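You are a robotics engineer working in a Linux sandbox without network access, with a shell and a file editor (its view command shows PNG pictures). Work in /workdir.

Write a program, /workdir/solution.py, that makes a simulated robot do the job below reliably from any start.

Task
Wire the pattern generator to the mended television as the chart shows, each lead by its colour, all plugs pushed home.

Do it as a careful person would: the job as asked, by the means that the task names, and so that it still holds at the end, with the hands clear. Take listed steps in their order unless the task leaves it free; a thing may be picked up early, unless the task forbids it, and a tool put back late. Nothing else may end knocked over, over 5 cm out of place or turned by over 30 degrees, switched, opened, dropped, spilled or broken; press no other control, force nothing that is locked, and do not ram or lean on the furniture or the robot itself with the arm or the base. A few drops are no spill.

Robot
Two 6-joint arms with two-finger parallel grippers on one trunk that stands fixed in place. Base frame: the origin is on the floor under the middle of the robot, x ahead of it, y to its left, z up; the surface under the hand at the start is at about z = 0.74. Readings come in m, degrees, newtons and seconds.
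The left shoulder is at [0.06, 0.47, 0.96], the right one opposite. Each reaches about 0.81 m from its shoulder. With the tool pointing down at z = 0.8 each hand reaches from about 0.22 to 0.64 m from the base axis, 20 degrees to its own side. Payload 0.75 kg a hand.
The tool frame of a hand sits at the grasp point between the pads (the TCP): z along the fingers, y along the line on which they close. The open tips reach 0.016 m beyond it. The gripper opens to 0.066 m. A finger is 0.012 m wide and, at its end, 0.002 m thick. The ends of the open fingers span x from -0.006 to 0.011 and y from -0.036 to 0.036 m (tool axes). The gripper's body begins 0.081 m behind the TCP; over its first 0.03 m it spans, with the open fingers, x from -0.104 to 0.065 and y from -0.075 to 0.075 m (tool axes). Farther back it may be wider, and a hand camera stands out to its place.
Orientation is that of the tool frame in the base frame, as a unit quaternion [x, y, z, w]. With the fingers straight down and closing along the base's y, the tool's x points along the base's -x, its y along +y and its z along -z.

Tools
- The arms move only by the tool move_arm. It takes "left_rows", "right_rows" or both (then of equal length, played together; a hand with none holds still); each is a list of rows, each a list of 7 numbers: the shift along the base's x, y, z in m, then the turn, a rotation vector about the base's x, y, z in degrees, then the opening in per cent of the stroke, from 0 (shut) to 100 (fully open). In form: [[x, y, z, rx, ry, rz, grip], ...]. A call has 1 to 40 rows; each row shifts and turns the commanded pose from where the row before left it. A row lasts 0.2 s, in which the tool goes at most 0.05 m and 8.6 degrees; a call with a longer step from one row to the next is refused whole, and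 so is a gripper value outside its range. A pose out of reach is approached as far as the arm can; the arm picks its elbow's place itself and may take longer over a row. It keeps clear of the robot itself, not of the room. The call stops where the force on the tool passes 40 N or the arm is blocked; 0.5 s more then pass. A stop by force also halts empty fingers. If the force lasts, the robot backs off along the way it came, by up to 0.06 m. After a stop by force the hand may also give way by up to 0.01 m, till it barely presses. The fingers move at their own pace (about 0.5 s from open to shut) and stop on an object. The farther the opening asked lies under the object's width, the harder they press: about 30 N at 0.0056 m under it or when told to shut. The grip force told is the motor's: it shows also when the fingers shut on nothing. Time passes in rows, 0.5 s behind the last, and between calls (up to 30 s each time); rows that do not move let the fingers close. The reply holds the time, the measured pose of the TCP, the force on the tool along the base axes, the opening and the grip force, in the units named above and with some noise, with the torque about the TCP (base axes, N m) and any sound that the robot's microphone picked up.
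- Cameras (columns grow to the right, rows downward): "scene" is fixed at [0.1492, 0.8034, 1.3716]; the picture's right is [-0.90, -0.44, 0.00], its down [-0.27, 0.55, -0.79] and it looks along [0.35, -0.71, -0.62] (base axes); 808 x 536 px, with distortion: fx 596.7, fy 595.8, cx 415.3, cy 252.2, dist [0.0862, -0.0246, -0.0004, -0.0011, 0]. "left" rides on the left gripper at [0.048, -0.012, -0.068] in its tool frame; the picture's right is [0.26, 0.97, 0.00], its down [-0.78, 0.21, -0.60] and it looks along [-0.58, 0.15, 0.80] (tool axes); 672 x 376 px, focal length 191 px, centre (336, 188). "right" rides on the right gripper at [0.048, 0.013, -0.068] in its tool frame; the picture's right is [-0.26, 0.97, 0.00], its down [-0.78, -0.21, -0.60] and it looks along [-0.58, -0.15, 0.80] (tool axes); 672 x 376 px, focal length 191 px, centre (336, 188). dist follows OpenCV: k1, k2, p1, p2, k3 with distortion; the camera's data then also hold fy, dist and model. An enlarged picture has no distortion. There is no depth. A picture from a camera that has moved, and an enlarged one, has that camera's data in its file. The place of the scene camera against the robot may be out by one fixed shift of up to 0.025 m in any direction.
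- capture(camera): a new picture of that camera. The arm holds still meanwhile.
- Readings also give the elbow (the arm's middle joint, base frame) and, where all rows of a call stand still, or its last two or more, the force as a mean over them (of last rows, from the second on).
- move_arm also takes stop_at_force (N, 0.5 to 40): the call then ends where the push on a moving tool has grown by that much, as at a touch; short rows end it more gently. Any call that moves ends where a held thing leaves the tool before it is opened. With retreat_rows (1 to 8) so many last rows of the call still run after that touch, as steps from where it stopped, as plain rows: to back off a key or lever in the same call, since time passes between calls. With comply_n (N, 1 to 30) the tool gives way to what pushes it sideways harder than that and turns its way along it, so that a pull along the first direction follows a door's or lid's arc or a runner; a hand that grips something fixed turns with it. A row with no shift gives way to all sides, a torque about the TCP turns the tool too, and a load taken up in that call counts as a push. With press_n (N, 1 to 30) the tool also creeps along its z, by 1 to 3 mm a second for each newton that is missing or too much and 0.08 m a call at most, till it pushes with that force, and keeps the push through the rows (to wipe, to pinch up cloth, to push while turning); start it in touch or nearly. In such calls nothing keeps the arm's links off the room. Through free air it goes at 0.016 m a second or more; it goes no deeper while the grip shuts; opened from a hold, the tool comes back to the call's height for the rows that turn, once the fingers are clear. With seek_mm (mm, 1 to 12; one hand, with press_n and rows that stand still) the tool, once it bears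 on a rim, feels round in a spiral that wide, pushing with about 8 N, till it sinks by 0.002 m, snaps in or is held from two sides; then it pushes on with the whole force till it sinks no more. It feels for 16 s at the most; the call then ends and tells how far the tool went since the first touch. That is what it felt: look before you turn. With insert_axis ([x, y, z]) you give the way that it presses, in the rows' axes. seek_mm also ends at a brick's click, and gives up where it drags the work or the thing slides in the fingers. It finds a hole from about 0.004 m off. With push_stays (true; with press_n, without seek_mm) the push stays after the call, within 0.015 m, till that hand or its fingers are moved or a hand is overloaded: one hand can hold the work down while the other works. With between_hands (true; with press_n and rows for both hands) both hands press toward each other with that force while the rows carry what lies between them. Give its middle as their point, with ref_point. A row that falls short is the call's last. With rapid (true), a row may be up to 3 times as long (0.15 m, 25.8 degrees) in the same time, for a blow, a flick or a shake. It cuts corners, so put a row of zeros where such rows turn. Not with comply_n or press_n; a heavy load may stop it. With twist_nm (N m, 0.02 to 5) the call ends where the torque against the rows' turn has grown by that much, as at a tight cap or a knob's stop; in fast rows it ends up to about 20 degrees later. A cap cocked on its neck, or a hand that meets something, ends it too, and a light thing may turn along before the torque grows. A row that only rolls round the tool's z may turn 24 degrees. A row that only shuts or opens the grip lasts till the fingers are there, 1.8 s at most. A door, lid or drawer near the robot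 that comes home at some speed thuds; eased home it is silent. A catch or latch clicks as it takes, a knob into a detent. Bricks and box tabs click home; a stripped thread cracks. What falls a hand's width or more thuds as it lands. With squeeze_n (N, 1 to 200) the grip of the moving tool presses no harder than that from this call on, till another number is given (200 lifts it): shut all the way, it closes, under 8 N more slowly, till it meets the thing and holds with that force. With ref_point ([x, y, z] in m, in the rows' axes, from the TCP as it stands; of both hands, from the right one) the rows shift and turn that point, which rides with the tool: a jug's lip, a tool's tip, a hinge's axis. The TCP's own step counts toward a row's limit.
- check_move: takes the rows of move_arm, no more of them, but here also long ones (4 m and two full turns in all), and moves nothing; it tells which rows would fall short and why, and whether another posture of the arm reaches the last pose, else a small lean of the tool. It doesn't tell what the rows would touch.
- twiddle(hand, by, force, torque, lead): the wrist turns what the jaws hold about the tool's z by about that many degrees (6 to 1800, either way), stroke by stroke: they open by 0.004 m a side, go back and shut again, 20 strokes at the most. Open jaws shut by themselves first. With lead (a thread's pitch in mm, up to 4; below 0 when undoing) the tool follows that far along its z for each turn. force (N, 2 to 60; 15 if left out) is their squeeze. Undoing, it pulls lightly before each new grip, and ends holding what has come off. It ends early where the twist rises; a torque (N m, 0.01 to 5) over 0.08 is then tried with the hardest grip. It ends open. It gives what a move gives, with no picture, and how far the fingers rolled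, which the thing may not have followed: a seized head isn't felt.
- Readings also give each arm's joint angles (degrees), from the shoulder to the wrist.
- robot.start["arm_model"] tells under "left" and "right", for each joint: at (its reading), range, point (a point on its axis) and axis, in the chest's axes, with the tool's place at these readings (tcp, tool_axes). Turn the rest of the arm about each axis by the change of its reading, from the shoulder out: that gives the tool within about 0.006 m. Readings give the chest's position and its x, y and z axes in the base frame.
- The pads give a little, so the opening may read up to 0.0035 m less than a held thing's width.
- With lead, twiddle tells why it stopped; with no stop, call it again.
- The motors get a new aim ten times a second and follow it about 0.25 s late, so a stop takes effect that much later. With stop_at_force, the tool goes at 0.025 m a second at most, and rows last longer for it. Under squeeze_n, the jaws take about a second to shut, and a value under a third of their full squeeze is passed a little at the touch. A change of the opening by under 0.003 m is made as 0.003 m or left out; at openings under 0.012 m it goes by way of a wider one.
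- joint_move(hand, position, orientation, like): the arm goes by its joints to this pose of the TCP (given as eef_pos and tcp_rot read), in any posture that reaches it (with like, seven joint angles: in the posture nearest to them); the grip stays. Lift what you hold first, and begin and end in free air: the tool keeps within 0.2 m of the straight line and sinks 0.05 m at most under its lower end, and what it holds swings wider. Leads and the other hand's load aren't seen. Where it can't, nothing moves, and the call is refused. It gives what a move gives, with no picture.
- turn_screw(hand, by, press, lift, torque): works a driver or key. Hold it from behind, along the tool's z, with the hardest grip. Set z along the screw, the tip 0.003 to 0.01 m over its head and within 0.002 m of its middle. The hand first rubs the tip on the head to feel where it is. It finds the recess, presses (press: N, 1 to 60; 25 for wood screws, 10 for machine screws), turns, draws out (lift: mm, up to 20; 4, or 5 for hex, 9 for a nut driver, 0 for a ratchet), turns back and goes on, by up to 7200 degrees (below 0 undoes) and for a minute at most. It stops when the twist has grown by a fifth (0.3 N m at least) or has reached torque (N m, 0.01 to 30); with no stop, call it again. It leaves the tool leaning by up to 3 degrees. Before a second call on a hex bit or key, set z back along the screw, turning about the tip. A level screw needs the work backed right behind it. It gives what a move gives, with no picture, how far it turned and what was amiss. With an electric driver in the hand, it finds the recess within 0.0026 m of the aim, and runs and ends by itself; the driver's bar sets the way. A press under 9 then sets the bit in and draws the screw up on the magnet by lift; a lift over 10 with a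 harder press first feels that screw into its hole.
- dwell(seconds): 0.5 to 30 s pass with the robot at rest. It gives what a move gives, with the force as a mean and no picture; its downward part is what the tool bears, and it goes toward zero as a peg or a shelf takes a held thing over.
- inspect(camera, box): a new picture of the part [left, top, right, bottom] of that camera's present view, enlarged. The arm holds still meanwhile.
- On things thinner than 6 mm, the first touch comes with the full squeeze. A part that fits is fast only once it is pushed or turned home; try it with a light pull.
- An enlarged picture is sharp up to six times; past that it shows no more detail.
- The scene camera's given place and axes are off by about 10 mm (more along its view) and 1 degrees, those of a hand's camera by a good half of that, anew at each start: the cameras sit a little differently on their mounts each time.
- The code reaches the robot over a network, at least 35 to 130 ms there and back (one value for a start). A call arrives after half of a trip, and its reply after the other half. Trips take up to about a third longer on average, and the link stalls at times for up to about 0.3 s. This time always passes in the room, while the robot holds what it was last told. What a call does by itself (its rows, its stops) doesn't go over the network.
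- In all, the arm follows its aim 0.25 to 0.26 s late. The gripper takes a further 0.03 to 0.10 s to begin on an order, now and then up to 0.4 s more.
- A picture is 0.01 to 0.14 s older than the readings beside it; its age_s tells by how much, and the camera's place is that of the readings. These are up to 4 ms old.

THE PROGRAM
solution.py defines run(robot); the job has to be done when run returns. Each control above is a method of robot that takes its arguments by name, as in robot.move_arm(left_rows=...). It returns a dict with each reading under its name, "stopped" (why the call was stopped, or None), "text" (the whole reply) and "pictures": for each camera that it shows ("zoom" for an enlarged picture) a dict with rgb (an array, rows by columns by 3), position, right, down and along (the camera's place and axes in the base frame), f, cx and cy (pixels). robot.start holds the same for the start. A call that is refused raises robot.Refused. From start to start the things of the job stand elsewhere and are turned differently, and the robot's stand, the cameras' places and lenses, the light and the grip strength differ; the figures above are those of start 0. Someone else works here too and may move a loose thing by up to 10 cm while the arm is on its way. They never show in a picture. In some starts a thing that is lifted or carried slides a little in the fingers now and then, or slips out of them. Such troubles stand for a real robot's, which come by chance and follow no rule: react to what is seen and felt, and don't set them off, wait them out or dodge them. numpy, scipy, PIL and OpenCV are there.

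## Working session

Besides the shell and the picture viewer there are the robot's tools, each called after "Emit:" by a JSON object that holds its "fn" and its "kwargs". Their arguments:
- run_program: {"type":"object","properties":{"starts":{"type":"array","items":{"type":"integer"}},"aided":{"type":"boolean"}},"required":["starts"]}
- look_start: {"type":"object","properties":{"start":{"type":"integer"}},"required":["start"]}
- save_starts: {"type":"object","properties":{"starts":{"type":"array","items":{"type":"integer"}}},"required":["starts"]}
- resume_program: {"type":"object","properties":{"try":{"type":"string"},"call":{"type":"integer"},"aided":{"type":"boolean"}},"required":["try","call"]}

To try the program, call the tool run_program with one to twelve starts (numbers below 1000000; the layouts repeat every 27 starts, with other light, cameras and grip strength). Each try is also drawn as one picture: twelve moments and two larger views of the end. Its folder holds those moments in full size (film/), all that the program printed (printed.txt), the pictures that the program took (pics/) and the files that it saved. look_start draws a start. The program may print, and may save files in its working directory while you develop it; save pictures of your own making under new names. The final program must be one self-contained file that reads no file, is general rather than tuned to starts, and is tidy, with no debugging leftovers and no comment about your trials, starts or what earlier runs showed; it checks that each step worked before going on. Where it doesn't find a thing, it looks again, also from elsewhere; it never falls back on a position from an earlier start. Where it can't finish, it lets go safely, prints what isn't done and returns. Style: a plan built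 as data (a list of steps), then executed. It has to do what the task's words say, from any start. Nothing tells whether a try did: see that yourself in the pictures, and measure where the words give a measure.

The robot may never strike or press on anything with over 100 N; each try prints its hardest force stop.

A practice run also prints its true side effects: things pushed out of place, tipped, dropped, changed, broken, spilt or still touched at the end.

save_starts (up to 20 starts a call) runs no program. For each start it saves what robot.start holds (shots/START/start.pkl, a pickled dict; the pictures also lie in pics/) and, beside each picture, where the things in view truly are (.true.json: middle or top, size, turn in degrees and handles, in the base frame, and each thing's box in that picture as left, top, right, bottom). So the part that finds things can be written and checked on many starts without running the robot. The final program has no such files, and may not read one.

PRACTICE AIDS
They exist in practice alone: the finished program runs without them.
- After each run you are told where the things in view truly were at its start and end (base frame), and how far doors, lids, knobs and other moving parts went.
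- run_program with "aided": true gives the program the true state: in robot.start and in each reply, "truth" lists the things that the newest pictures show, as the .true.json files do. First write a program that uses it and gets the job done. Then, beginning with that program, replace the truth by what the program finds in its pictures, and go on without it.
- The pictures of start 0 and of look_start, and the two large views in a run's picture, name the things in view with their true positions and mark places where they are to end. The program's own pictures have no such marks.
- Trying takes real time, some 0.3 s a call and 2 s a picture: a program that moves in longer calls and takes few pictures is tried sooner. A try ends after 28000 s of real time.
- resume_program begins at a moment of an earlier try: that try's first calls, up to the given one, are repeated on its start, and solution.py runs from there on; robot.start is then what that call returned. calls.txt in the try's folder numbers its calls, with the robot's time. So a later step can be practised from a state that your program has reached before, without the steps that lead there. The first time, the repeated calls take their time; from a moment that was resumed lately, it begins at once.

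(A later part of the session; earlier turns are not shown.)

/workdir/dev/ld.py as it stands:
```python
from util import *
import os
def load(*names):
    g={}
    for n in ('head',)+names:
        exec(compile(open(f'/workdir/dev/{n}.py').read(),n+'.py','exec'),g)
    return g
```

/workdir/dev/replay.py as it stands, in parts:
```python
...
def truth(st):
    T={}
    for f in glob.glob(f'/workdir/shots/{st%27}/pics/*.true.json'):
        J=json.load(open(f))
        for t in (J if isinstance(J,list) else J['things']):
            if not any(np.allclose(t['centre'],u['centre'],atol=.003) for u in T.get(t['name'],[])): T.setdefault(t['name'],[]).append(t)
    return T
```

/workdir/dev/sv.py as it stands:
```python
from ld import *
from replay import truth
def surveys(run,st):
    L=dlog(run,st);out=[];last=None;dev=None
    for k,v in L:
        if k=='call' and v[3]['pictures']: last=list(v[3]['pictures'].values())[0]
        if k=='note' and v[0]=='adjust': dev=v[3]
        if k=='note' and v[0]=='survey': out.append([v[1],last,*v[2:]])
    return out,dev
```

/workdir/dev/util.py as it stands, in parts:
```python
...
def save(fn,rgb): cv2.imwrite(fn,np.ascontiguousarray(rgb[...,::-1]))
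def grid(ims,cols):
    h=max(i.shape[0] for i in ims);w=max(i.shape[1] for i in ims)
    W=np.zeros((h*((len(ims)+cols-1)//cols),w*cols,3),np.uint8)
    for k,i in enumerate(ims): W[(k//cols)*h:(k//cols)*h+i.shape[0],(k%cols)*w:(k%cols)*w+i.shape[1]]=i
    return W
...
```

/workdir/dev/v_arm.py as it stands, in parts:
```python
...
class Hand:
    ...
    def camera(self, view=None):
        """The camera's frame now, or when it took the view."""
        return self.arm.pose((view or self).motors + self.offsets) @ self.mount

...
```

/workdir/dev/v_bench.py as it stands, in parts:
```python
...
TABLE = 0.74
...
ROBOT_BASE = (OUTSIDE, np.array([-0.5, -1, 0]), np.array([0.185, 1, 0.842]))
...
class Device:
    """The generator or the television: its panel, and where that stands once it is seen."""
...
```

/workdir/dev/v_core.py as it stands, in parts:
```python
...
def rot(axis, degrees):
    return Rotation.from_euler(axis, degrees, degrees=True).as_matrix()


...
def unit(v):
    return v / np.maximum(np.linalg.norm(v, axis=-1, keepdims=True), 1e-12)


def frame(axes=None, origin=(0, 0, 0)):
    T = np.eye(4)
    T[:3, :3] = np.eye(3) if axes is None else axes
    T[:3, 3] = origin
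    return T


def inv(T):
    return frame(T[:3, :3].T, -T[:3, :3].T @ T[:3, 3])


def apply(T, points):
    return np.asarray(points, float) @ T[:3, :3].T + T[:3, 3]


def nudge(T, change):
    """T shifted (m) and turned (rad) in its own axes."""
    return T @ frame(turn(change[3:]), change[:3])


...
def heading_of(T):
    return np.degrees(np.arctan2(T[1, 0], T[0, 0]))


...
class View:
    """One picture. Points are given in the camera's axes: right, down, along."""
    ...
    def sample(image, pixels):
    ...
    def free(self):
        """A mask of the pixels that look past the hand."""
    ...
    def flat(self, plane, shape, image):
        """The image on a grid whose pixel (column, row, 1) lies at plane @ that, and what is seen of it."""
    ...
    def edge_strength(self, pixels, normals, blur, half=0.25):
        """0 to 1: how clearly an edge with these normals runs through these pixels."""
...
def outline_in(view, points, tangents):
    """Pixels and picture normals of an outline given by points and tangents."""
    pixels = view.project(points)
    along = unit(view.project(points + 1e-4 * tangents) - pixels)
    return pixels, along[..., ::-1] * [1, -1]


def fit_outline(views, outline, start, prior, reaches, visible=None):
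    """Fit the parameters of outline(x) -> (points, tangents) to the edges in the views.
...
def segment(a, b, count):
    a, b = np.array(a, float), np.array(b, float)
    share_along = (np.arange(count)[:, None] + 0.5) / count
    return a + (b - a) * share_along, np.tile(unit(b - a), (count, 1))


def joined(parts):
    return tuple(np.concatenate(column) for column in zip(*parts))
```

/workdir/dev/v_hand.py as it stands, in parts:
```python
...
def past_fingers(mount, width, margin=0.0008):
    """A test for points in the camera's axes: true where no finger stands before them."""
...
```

View /tmp/a.png

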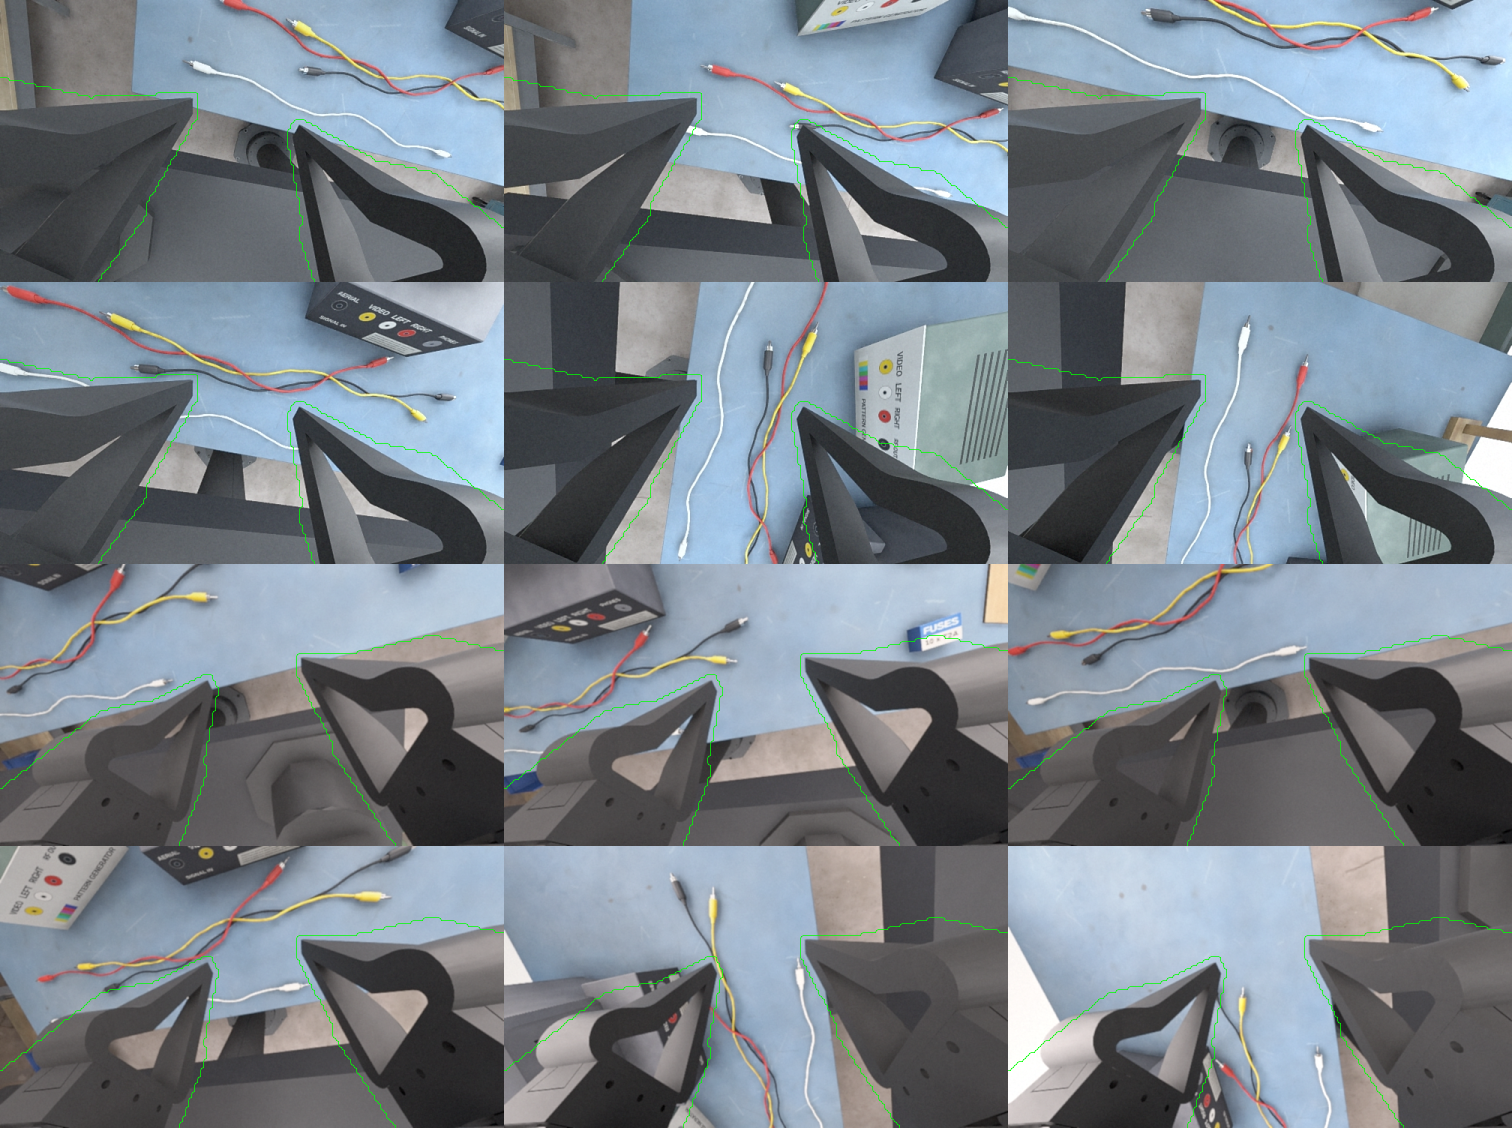

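```bash
cd /workdir/dev; python - <<'E'
from sv import *
globals().update(load('v_core','v_panel','v_hand','v_arm','v_bench'))
ims=[]
for st in(0,1,3,12,13,18):
    S,dev=surveys(9,st);T=truth(st)
    for side in('left','right'):
        row=[]
        for col in('yellow','white','red','black'):
            t=sorted(T[col+' plug'],key=lambda t:-t['centre'][1])[0 if side=='left' else -1]
            best=None
            for sd,p,C,M,w in S:
                if sd!=side: continue
                v=View(p);v.visible=past_fingers(M,w)
                c=np.array(t['centre'])
                G=np.array([[0,-.001,c[0]+.04],[-.001,0,c[1]+.06],[0,0,.746],[0,0,1]])
                im,seen=v.flat((inv(C)@G)[:3],(80,120),v.image)
                sc=seen.mean()-np.linalg.norm(C[:2,3]-c[:2])*.5
                if best is None or sc>best[0]: best=(sc,im,seen)
            im=best[1];row.append(im.astype(np.uint8))
            lg=np.log(im+6);tb=np.median(lg.reshape(-1,3),0);d=cv2.blur(lg-tb,(5,5))
            f=np.dstack([d[...,0]-d[...,2],d[...,1]-(d[...,0]+d[...,2])/2,d.mean(2)])[20:60,30:90].reshape(-1,3)
            k={'yellow':f[:,0]+2*f[:,1],'red':f[:,0]-2*f[:,1],'white':f[:,2]-abs(f[:,0]-.5),'black':-f[:,2]-abs(f[:,0]-.4)}[col].argmax()
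            print(f'{st:2d}',side[0],col[0],f[k].round(2),end=' ')
        print(np.exp(tb).round()-6);ims+=row
save('/tmp/a.png',cv2.resize(grid(ims,8),None,fx=1.6,fy=1.6))
E
```

```text
 0 l y [ 1.78  0.58 -0.01]  0 l w [ 0.27 -0.01  0.54]  0 l r [ 1.3  -0.47 -0.34]  0 l b [ 0.15 -0.01 -0.94] [109. 131. 154.]
 0 r y [ 1.86  0.6  -0.08]  0 r w [ 0.31 -0.01  0.58]  0 r r [ 1.41 -0.5  -0.57]  0 r b [ 0.25 -0.04 -1.04] [105. 121. 139.]
 1 l y [ 1.4   0.47 -0.12]  1 l w [0.27 0.01 0.48]  1 l r [ 1.29 -0.5  -0.42]  1 l b [ 0.14 -0.04 -1.12] [159. 184. 218.]
 1 r y [ 1.37  0.42 -0.06]  1 r w [0.3  0.01 0.48]  1 r r [ 1.41 -0.51 -0.51]  1 r b [ 0.15 -0.04 -1.01] [110. 130. 152.]
 3 l y [ 1.67  0.51 -0.04]  3 l w [ 0.23 -0.01  0.5 ]  3 l r [ 1.26 -0.48 -0.22]  3 l b [ 0.18 -0.04 -0.91] [116. 137. 155.]
 3 r y [ 1.74  0.56 -0.08]  3 r w [ 0.33 -0.01  0.52]  3 r r [ 1.44 -0.51 -0.54]  3 r b [ 0.16 -0.   -0.61] [63. 72. 85.]
12 l y [ 1.5   0.51 -0.05] 12 l w [ 0.18 -0.01  0.36] 12 l r [ 1.23 -0.46 -0.71] 12 l b [ 0.14 -0.02 -1.12] [185. 208. 230.]
12 r y [ 1.7   0.56 -0.2 ] 12 r w [ 0.32 -0.01  0.42] 12 r r [ 1.36 -0.48 -0.45] 12 r b [ 0.21 -0.03 -0.92] [125. 149. 171.]
13 l y [ 1.22  0.42 -0.11] 13 l w [ 0.32 -0.    0.64] 13 l r [ 1.25 -0.49 -0.62] 13 l b [ 0.14 -0.03 -1.  ] [167. 191. 224.]
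13 r y [ 1.48  0.48 -0.07] 13 r w [0.34 0.01 0.33] 13 r r [ 1.35 -0.49 -0.43] 13 r b [ 0.19 -0.03 -0.99] [146. 172. 208.]
18 l y [ 1.29  0.42 -0.  ] 18 l w [ 0.27 -0.01  0.49] 18 l r [ 1.32 -0.47 -0.39] 18 l b [ 0.13 -0.01 -0.85] [129. 155. 181.]
18 r y [ 1.42  0.45 -0.22] 18 r w [ 0.29 -0.    0.33] 18 r r [ 1.09 -0.42 -0.28] 18 r b [ 0.19 -0.03 -1.02] [142. 160. 180.]
```

View /tmp/a.png

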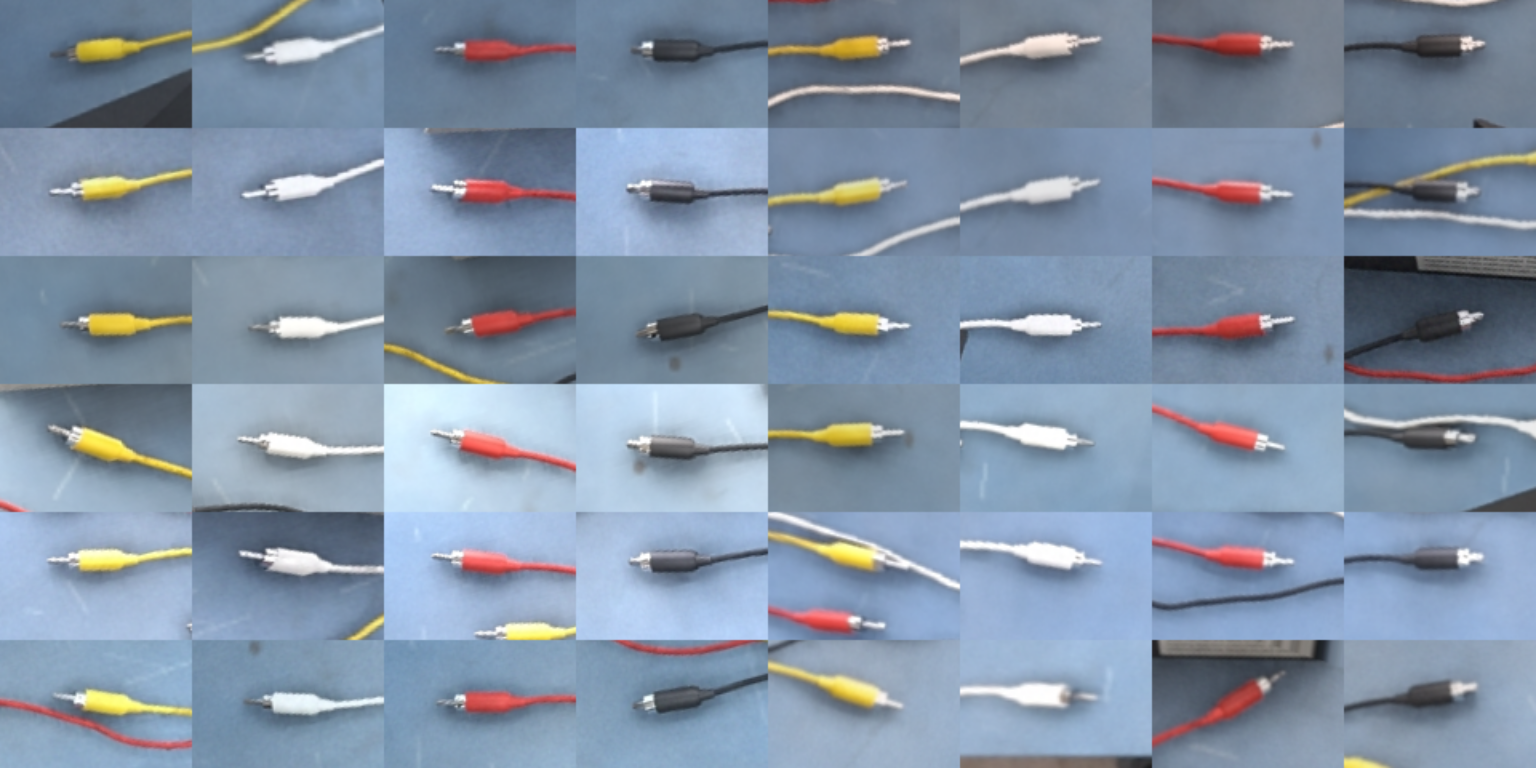

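```bash
cd /workdir/dev; cat > v_plug.py <<'E'
# ---------------------------------------------------------------- plugs

class Shape:
    """A plug, turned about its x axis, which points the way it goes in. The origin is its tip.

    Each part is given as (distance of its rear end from the tip, radius), in mm.
    """

    def __init__(self, pin, collar, body, chamfer, relief):
        self.parts = np.array([pin, collar, body, chamfer, *relief]) / 1000
        self.pin, self.radius, self.length = self.parts[0, 0], self.parts[2, 1], self.parts[-1, 0]
        self.middle = (self.parts[1, 0] + self.parts[2, 0]) / 2
        (p, rp), (c, rc), (b, rb), (e, re), (a, ra), (z, rz) = self.parts
        sides = [((rp + 0.0005, rp), (p - 0.002, rp), 10), ((p + 0.0005, rc), (c - 0.001, rc), 4),
                 ((c + 0.0005, rb), (b - 0.0005, rb), 22), ((b + 0.0002, rb), (e, re), 4),
                 ((a + 0.001, ra), (z - 0.0005, rz), 8)]
        self.sides = joined([segment(*side) for side in sides])

    def outline(self, T):
        """Points and tangents of the outline that a camera sees, of the plug at T in its axes."""
        eye = inv(T)[:3, 3]
        away = np.linalg.norm(eye[1:])
        ahead, up = np.array([1.0, 0, 0]), unit(eye * [0, 1, 1])
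        side = np.cross(up, ahead)
        (back, radius), slope = self.sides[0].T, -self.sides[1][:, 1] / self.sides[1][:, 0]
        lean = np.clip((radius + slope * (eye[0] + back)) / away, -0.9, 0.9)[:, None]
        parts = []
        for s in (-1, 1):
            spoke = up * lean + s * side * np.sqrt(1 - lean ** 2)
            parts.append((radius[:, None] * spoke - back[:, None] * ahead, unit(ahead + slope[:, None] * spoke)))
        (p, rp), (c, rc), (_, rb) = self.parts[:3]
        for back, radius, count in ((c, rb if eye[0] < -c else rc, 12), (p, rc, 8), (*self.parts[-1], 4)):
            angle = np.linspace(-1.1, 1.1, count)[:, None]
            spoke = up * np.cos(angle) + side * np.sin(angle)
            parts.append((radius * spoke - back * ahead, np.cross(spoke, ahead)))
        angle, nose = np.linspace(-1, 1, 7)[:, None], unit(np.cross(side, eye))
        nose *= np.sign(nose[0])
        parts.append((rp * (nose * np.cos(angle) + side * np.sin(angle) - ahead),
                      side * np.cos(angle) - nose * np.sin(angle)))
        points, tangents = joined(parts)
        return apply(T, points), tangents @ T[:3, :3].T

    def placed(self, guess, change):
        """The guess shifted (three numbers) and turned about y and z at the body's middle."""
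        centre = frame(origin=(-self.middle, 0, 0))
        return nudge(guess @ centre, np.r_[change[:3], 0, change[3:]]) @ inv(centre)

    def fit(self, view, guess, spread, tries):
        """The plug's pose in the camera's axes, and the share of its outline that is met.

        The outline is first laid over the picture at each of the tries, changes of the guess.
        """
        per_mm = 0.001 * view.f / np.linalg.norm(apply(guess, (-self.middle, 0, 0)))
        points, tangents = self.outline(guess)
        own = apply(inv(guess), points), tangents @ guess[:3, :3]
        poses = np.array([self.placed(guess, change) for change in tries])
        points = np.einsum("kab,nb->kna", poses[:, :3, :3], own[0]) + poses[:, None, :3, 3]
        tangents = np.einsum("kab,nb->kna", poses[:, :3, :3], own[1])
        pixels, normals = outline_in(view, points, tangents)
        strength = view.edge_strength(pixels, normals, blur=round(max(1.0, 0.45 * per_mm), 1))
        score = (strength * view.sample(view.free(), pixels)).mean(1)
        reaches = np.maximum(np.array([1.2, 0.9, 0.6, 0.4, 0.3]) * per_mm, 2)
        fits = []
        for k in np.argsort(-score)[:3]:
            x, met = fit_outline([view], lambda x: self.outline(self.placed(guess, x)), tries[k],
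                                 lambda x: x / spread, reaches, view.visible)
            fits.append((self.placed(guess, x), np.nansum(met) / max(np.isfinite(met).sum(), 0.5 * met.size)))
        return max(fits, key=lambda fit: fit[1])

    def balls(self, pose):
        """Balls that cover the plug at this pose."""
        backs = np.linspace(0.004, self.length - 0.004, 6)
        radii = np.where(backs < self.pin - 0.004, 0.004, self.radius)
        return np.c_[apply(pose, np.outer(backs, [-1, 0, 0])), radii]


PHONO = Shape((14, 1.55), (20, 5.25), (44.3, 6.25), (48, 4.1), [(48, 3.7), (56, 2.9)])
COAX = Shape((10, 2.4), (16, 6.0), (40.3, 7.0), (44, 4.4), [(44, 3.7), (52, 2.9)])
SHAPES = {"yellow": PHONO, "white": PHONO, "red": PHONO, "black": COAX}


def grid_of(*axes):
    return np.stack(np.meshgrid(*axes, indexing="ij"), -1).reshape(-1, len(axes)).astype(float)


def ramp(value, low, high):
    return np.clip((value - low) / (high - low), 0, 1)


class TableMap:
    """A view laid flat on the table, a pixel to the millimetre, and sorted by the leads' colours."""

    def __init__(self, view, camera, middle, half, boxes):
        self.corner = np.array([middle[0] - half[0], middle[1] - half[1]])
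        shape = (round(2000 * half[1]), round(2000 * half[0]))
        plane = np.array([[0.001, 0, self.corner[0]], [0, 0.001, self.corner[1]],
                          [0, 0, TABLE + 0.006], [0, 0, 1]])
        distance = np.linalg.norm(camera[:3, 3] - [middle[0], middle[1], TABLE])
        smooth = cv2.GaussianBlur(view.image, (0, 0), max(0.3, 0.0005 * view.f / distance))
        image, self.seen = view.flat((inv(camera) @ plane)[:3], shape, smooth)
        self.seen *= self._unhidden(camera[:3, 3], boxes, shape)
        self.image = image  #D
        red, green, blue = cv2.split(np.log(image + 6))
        warm, leafy, light = red - blue, green - (red + blue) / 2, (red + green + blue) / 3
        usable = self.seen > 0
        cool = np.percentile(warm[usable], 30) if usable.any() else 0.0
        cloth = usable & (np.abs(warm - cool) < 0.11)
        warm, leafy = warm - cool, leafy - (np.median(leafy[cloth]) if cloth.any() else 0.0)
        plain = 1 - ramp(warm, 0.6, 0.9)
        ground_red, ground = self._ground(red, cloth), self._ground(light, cloth)
        headroom = np.clip((np.log(261) - ground_red) / 0.5, 0.3, 1)
        self.colours = {
            "yellow": ramp(warm, 0.5, 0.9) * ramp(leafy, 0.1, 0.25),
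            "red": ramp(warm, 0.45, 0.8) * ramp(-leafy, 0.12, 0.28),
            "white": plain * ramp((red - ground_red) / headroom, 0.16, 0.36) * ramp(warm, 0.0, 0.12),
            "black": plain * ramp(ground - light, 0.25, 0.52) * ramp(warm, -0.12, 0.05)}

    def _unhidden(self, eye, boxes, shape):
        clear = np.ones(shape, np.uint8)
        for pose, low, high in boxes:
            corners = apply(pose, grid_of(*zip(low, high)))
            corners[:, 2] = np.clip(corners[:, 2], TABLE, eye[2] - 0.02)
            shadow = eye + (corners - eye) * ((TABLE + 0.006 - eye[2]) / (corners[:, 2:] - eye[2]))
            cv2.fillConvexPoly(clear, cv2.convexHull(self.pixels(shadow).astype(np.int32)), 0)
        return clear

    @staticmethod
    def _ground(channel, cloth):
        """The bare table's level round each pixel."""
        small, weight = channel[::4, ::4], cloth[::4, ::4].astype(np.float32) + 1e-4
        kept = weight
        for _ in range(3):
            level = cv2.GaussianBlur(small * kept, (0, 0), 3.5) / cv2.GaussianBlur(kept, (0, 0), 3.5)
            kept = weight / (1 + ((small - level) / 0.1) ** 4) + 1e-6
        return cv2.resize(level, channel.shape[::-1])

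    def pixels(self, points):
        return (points[..., :2] - self.corner) * 1000

    def plugs(self, colour):
        """Likely plugs of this colour, as (score, pose), best first."""
        paint, shape = self.colours[colour] * self.seen, SHAPES[colour]
        core = cv2.GaussianBlur(paint, (0, 0), 3)
        rows, cols = np.nonzero(((core > 0.62) & (cv2.blur(paint, (37, 37)) < 0.6))[::2, ::2])
        keep = np.argsort(-core[2 * rows, 2 * cols])[:1200]
        spots = 2.0 * np.c_[cols[keep], rows[keep]]
        if not len(spots):
            return []
        sharp, wide = cv2.GaussianBlur(paint, (0, 0), 0.8), cv2.dilate(paint, np.ones((7, 7)))
        doubt = np.maximum(sharp, 0.3 * (1 - self.seen))
        headings = np.radians(np.arange(0, 360, 10))
        axes = np.array([[[np.cos(a), np.sin(a)], [-np.sin(a), np.cos(a)]] for a in headings])
        score = 0
        for image, weight, along, across in (
                (sharp, 0.8, (-11, -6, 0, 6, 11), (-4, 0, 4)), (doubt, -0.8, (-10, 0, 10), (-11, -9, 9, 11)),
                (doubt, -0.3, (-24, -20, 22, 27), (-7, 7)), (sharp, 0.1, (-22, -18), (0,)),
                (wide, 0.2, (-42, -37, -32), (0,)), (wide, -0.2, (38, 43), (0,)),
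                (sharp, -0.1 * (colour != "white"), (15, 17), (-2, 2))):
            probes = spots[:, None, None] + grid_of(along, across) @ axes
            score = score + weight * View.sample(image, probes).mean(-1)
        found = []
        while score.max() > 0.45 and len(found) < 4:
            spot, way = np.unravel_index(score.argmax(), score.shape)
            centre = frame(rot("z", np.degrees(headings[way])),
                           np.r_[self.corner + spots[spot] / 1000, TABLE + shape.radius])
            found.append((score.max(), centre @ frame(origin=(shape.middle, 0, 0))))
            score[np.linalg.norm(spots - spots[spot], axis=1) < 24] = 0
        return found
E
cat > t_det.py <<'E'
from sv import *
globals().update(load('v_core','v_panel','v_hand','v_arm','v_bench','v_plug'))
import time,sys
bad=[];TP=[];FP=[]
for st in map(int,sys.argv[2:]):
    S,dev=surveys(int(sys.argv[1]),st);T=truth(st)
    D=[Device(n,'') for n in dev]
    for d in D: d.pose=dev[d.name]
    boxes=[ROBOT_BASE]+[b for d in D for b in d.boxes()]
    t0=time.time();hit={}
    for i,(sd,p,C,M,w) in enumerate(S):
        v=View(p);v.visible=past_fingers(M,w)
        m=TableMap(v,C,(.42,C[1,3]),(.25,.3),boxes)
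        for col in SHAPES:
            for sc,P in m.plugs(col):
                c=apply(P,(-.028,0,0));ts=sorted(T[col+' plug'],key=lambda t:-t['centre'][1])
                d=[np.linalg.norm(c[:2]-t['centre'][:2]) for t in ts];k=int(np.argmin(d))
                ok=d[k]<.025 and P[1,0]*(1 if k==0 else -1)>0
                (TP if ok else FP).append(sc)
                if ok: hit[col,k]=max(hit.get((col,k),0),sc)
                if not ok or sc<.7:
                    u=m.pixels(c);im=cv2.getRectSubPix(m.image.astype(np.uint8),(120,120),tuple(map(float,u)));im=cv2.resize(im,None,fx=1.5,fy=1.5)
                    cv2.putText(im,f'{st} {col[0]} {sc:.2f} {"ok" if ok else "rev" if d[k]<.025 else "FP"} {heading_of(P):.0f}',(2,12),0,.42,(0,255,0));bad.append(im)
    print(st,len(hit),np.round(sorted(hit.values()),2),round(time.time()-t0,1))
print(len(TP),len(FP),np.round(sorted(FP)[::-1][:20],2))
save('/tmp/a.png',grid(bad[:48],8))
E
python t_det.py 9 0 1 3 12 13 18
```

```text
0 8 [0.97 0.99 1.06 1.07 1.09 1.09 1.09 1.1 ] 0.9
1 8 [0.92 0.93 0.96 1.02 1.08 1.08 1.09 1.1 ] 1.1
3 8 [0.93 0.97 1.07 1.08 1.08 1.09 1.09 1.1 ] 0.9
12 8 [0.77 0.84 1.   1.04 1.06 1.08 1.09 1.09] 0.9
13 8 [0.88 0.91 0.96 0.97 0.98 1.07 1.09 1.09] 0.9
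18 8 [0.88 0.92 1.01 1.07 1.08 1.09 1.09 1.09] 0.9
208 378 [0.98 0.98 0.97 0.94 0.9  0.89 0.89 0.88 0.87 0.87 0.86 0.86 0.85 0.85 0.85 0.85 0.85 0.85 0.85 0.84]
```

View /tmp/a.png

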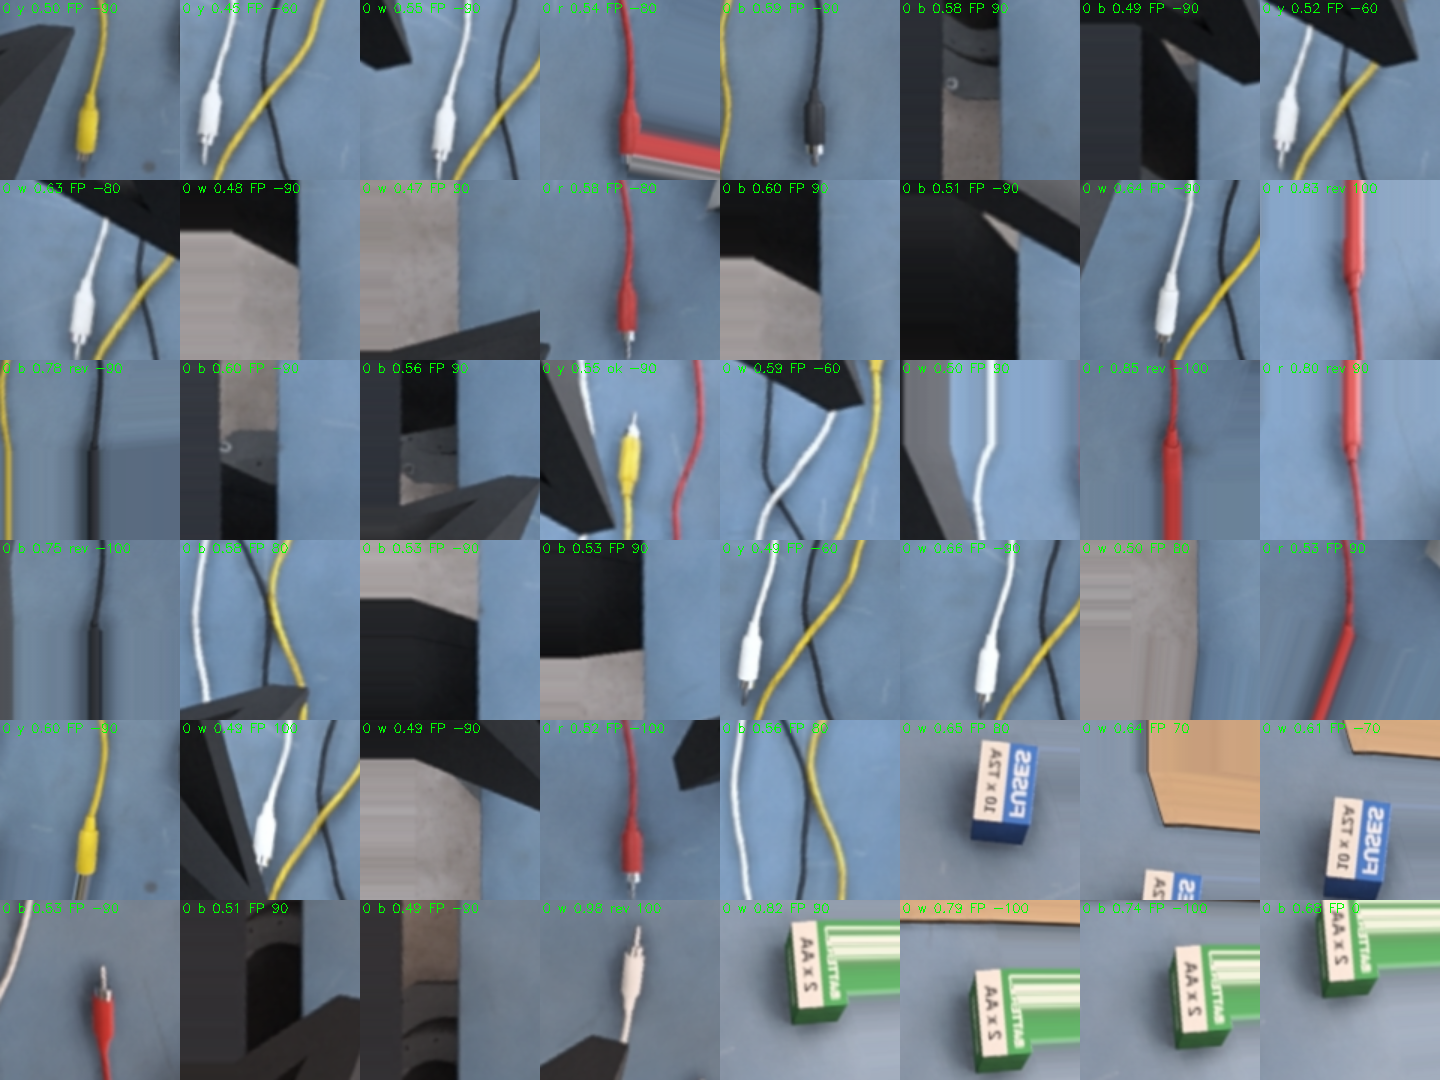

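```bash
cd /workdir/dev; wc -l *.py; cat mk.sh head.py v_core.py
```

```text
   19 an7.py
   22 an8.py
   18 an9.py
   26 e1.py
   30 e2.py
   31 e3.py
   23 e4.py
   14 e5.py
   18 e6.py
   18 fit_fing.py
   24 fit_fing2.py
   52 fit_fing3.py
   27 fit_kin0.py
   21 fit_kin1.py
   35 fit_kin2.py
   20 fit_pan0.py
   27 fit_pan1.py
   34 fit_pan2.py
   43 fit_plug.py
   21 fric.py
    9 fric2.py
   11 head.py
   26 kin.py
    7 ld.py
   49 lib0.py
   11 mont.py
   14 plot.py
   20 rec.py
   35 replay.py
    9 sv.py
   15 t_arm.py
   26 t_det.py
   16 t_vp.py
   37 util.py
  272 v_arm.py
  273 v_bench.py
  201 v_core.py
   79 v_hand.py
  125 v_panel.py
  168 v_plug.py
 1926 total
#!/bin/bash
cd /workdir/dev
P="head.py v_core.py v_panel.py v_hand.py v_arm.py v_bench.py"
for f in v_plug.py v_job.py; do [ -f $f ] && P="$P $f"; done
(for f in $P "$@" rec.py; do cat $f; echo; echo; done) > ../solution.py
python -c "import ast;ast.parse(open('../solution.py').read())"
import cv2
import numpy as np
from scipy.optimize import least_squares
from scipy.spatial.transform import Rotation


def dev_log(*a):  #D
    DEV.append(("note", a))  #D


DEV = []  #D
# ---------------------------------------------------------------- geometry

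def rot(axis, degrees):
    return Rotation.from_euler(axis, degrees, degrees=True).as_matrix()


def turn(vector):
    return cv2.Rodrigues(np.array(vector, float))[0]


def rotvec(matrix):
    return Rotation.from_matrix(matrix).as_rotvec()


def unit(v):
    return v / np.maximum(np.linalg.norm(v, axis=-1, keepdims=True), 1e-12)


def frame(axes=None, origin=(0, 0, 0)):
    T = np.eye(4)
    T[:3, :3] = np.eye(3) if axes is None else axes
    T[:3, 3] = origin
    return T


def inv(T):
    return frame(T[:3, :3].T, -T[:3, :3].T @ T[:3, 3])


def apply(T, points):
    return np.asarray(points, float) @ T[:3, :3].T + T[:3, 3]


def nudge(T, change):
    """T shifted (m) and turned (rad) in its own axes."""
    return T @ frame(turn(change[3:]), change[:3])


def gap(a, b):
    """The shift and the turn, in the outer axes, that lead from pose a to pose b."""
    return np.concatenate([b[:3, 3] - a[:3, 3], rotvec(b[:3, :3] @ a[:3, :3].T)])


def moved_by(T, way):
    """T shifted, and perhaps turned about its own origin, in the outer axes."""
    axes = T[:3, :3] if len(way) == 3 else turn(way[3:]) @ T[:3, :3]
    return frame(axes, T[:3, 3] + way[:3])


def heading_of(T):
    return np.degrees(np.arctan2(T[1, 0], T[0, 0]))


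# ---------------------------------------------------------------- pictures

class View:
    """One picture. Points are given in the camera's axes: right, down, along."""

    def __init__(self, picture):
        self.rgb = np.ascontiguousarray(picture["rgb"][..., :3])
        self.f = float(picture["f"])
        self.centre = np.array([picture["cx"], picture["cy"]], float) - 0.5
        self.size = np.array(self.rgb.shape[1::-1])
        self.image = self.rgb.astype(np.float32)
        self.tone = np.sqrt(self.image + 4)
        self._slopes, self._free = {}, None
        self.visible = lambda points: points[..., 2] > 0.01

    def project(self, points):
        return self.centre + self.f * points[..., :2] / np.maximum(points[..., 2:], 1e-3)

    def rays(self, pixels):
        flat = (np.asarray(pixels, float) - self.centre) / self.f
        return np.concatenate([flat, np.ones(flat.shape[:-1] + (1,))], -1)

    def inside(self, pixels, margin=2):
        return np.all((pixels >= margin) & (pixels < self.size - 1 - margin), -1)

    @staticmethod
    def sample(image, pixels):
        flat = np.asarray(pixels, np.float32).reshape(-1, 2)
        padded = np.zeros((-(-max(len(flat), 1) // 512) * 512, 2), np.float32)
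        padded[:len(flat)] = flat
        got = cv2.remap(image, padded.reshape(-1, 512, 2), None, cv2.INTER_LINEAR,
                        borderMode=cv2.BORDER_REPLICATE)
        return got.reshape((-1,) + image.shape[2:])[:len(flat)].reshape(
            pixels.shape[:-1] + image.shape[2:])

    def free(self):
        """A mask of the pixels that look past the hand."""
        if self._free is None:
            w, h = self.size
            pixels = np.dstack(np.meshgrid(np.arange(1.5, w, 4), np.arange(1.5, h, 4)))
            coarse = self.visible(0.3 * self.rays(pixels)).astype(np.float32)
            self._free = cv2.resize(cv2.erode(coarse, np.ones((3, 3))), (w, h))
        return self._free

    def flat(self, plane, shape, image):
        """The image on a grid whose pixel (column, row, 1) lies at plane @ that, and what is seen of it."""
        lens = np.array([[self.f, 0, self.centre[0]], [0, self.f, self.centre[1]], [0, 0, 1]])
        flags = cv2.INTER_LINEAR | cv2.WARP_INVERSE_MAP
        size = (int(shape[1]), int(shape[0]))
        ahead = np.add.outer(plane[2, 1] * np.arange(size[1]), plane[2, 0] * np.arange(size[0])) > -plane[2, 2]
        seen = cv2.warpPerspective(self.free(), lens @ plane, size, flags=flags) > 0.99
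        return (cv2.warpPerspective(image, lens @ plane, size, flags=flags, borderMode=cv2.BORDER_REPLICATE),
                (seen & ahead).astype(np.float32))

    def edge_strength(self, pixels, normals, blur, half=0.25):
        """0 to 1: how clearly an edge with these normals runs through these pixels."""
        if blur not in self._slopes:
            smooth = cv2.GaussianBlur(self.tone, (0, 0), blur)
            gx = cv2.Sobel(smooth, -1, 1, 0) * (blur / 8)
            gy = cv2.Sobel(smooth, -1, 0, 1) * (blur / 8)
            self._slopes[blur] = np.dstack([(gx * gx - gy * gy).sum(2), 2 * (gx * gy).sum(2),
                                            (gx * gx + gy * gy).sum(2)])
        g = self.sample(self._slopes[blur], pixels)
        nx, ny = normals[..., 0], normals[..., 1]
        across = np.maximum(g[..., 0] * (nx * nx - ny * ny) + g[..., 1] * 2 * nx * ny, 0)
        size = np.sqrt(g[..., 2])
        return (across / (g[..., 2] + 1e-6)) ** 2 * size / (size + half) * self.inside(pixels)

    def find_edges(self, pixels, normals, reach):
        """Offset along each normal to the clearest edge near by, and that edge's strength."""
        steps = np.arange(-int(reach) - 2, int(reach) + 3, 0.5)
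        line = pixels[:, None] + normals[:, None] * steps[:, None]
        side = normals[:, None, ::-1] * [1, -1]
        profile = sum(self.sample(self.image, line + side * k) for k in (-1, 0, 1)) / 3
        slope = np.linalg.norm(profile[:, 4:] - profile[:, :-4], axis=-1)
        level = np.sqrt((profile[:, 4:] + profile[:, :-4]).mean(-1) / 2 + 10)
        steps = steps[2:-2]
        peak = (slope[:, 1:-1] >= slope[:, :-2]) & (slope[:, 1:-1] > slope[:, 2:])
        strength = slope / level
        liking = strength / (strength + 2) * np.exp(-0.5 * (steps / (0.7 * reach)) ** 2)
        best = (liking[:, 1:-1] * peak).argmax(1) + 1
        rows = np.arange(len(pixels))
        a, b, c = (slope[rows, best + k] for k in (-1, 0, 1))
        fine = np.clip(0.5 * (a - c) / np.minimum(a - 2 * b + c, -1e-6), -1, 1)
        return steps[best] + 0.5 * fine, strength[rows, best] * peak[rows, best - 1]


def outline_in(view, points, tangents):
    """Pixels and picture normals of an outline given by points and tangents."""
    pixels = view.project(points)
    along = unit(view.project(points + 1e-4 * tangents) - pixels)
    return pixels, along[..., ::-1] * [1, -1]


def fit_outline(views, outline, start, prior, reaches, visible=None):
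    """Fit the parameters of outline(x) -> (points, tangents) to the edges in the views.

    prior(x) gives residuals in standard deviations. Returns the parameters and, for each
    view and outline point, 1 where an edge was met, 0 where not and nan where it is hidden.
    """
    x = np.array(start, float)
    for reach in reaches:
        points, tangents = outline(x)
        free = points[:, 2] > 0.01
        if visible is not None:
            free &= visible(points)
        found = []
        for view in views:
            pixels, normals = outline_in(view, points, tangents)
            offset, strength = view.find_edges(pixels, normals, reach)
            seen = free & view.inside(pixels)
            weight = seen * (strength > 0.45) * strength / (strength + 1)
            found.append((pixels + normals * offset[:, None], normals, weight, seen))

        def misses(x):
            points = outline(x)[0]
            return np.concatenate([((view.project(points) - target) * normals).sum(1)
                                   for view, (target, normals, _, _) in zip(views, found)])

        weights = np.concatenate([f[2] for f in found])
        scale = max(0.5, reach / 4)
        steps = 1e-5 * np.eye(len(x))
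        miss, pull = misses(x), prior(x)
        J = np.stack([(misses(x + s) - miss) / 1e-5 for s in steps], 1)
        P = np.stack([(prior(x + s) - pull) / 1e-5 for s in steps], 1)
        move = np.zeros(len(x))
        for _ in range(8):
            w = weights / (1 + ((miss + J @ move) / scale) ** 2) / (2 * scale) ** 2
            move = -np.linalg.solve((J.T * w) @ J + P.T @ P, (J.T * w) @ miss + P.T @ pull)
        x = x + move
    met = (np.abs(misses(x)) < 1.2) & (weights > 0)
    seen = np.concatenate([f[3] for f in found])
    return x, np.where(seen, met, np.nan).reshape(len(views), -1)


def share(met):
    """Share of the visible outline points that met an edge."""
    return np.nansum(met) / max(np.isfinite(met).sum(), 1)


def segment(a, b, count):
    a, b = np.array(a, float), np.array(b, float)
    share_along = (np.arange(count)[:, None] + 0.5) / count
    return a + (b - a) * share_along, np.tile(unit(b - a), (count, 1))


def joined(parts):
    return tuple(np.concatenate(column) for column in zip(*parts))
```

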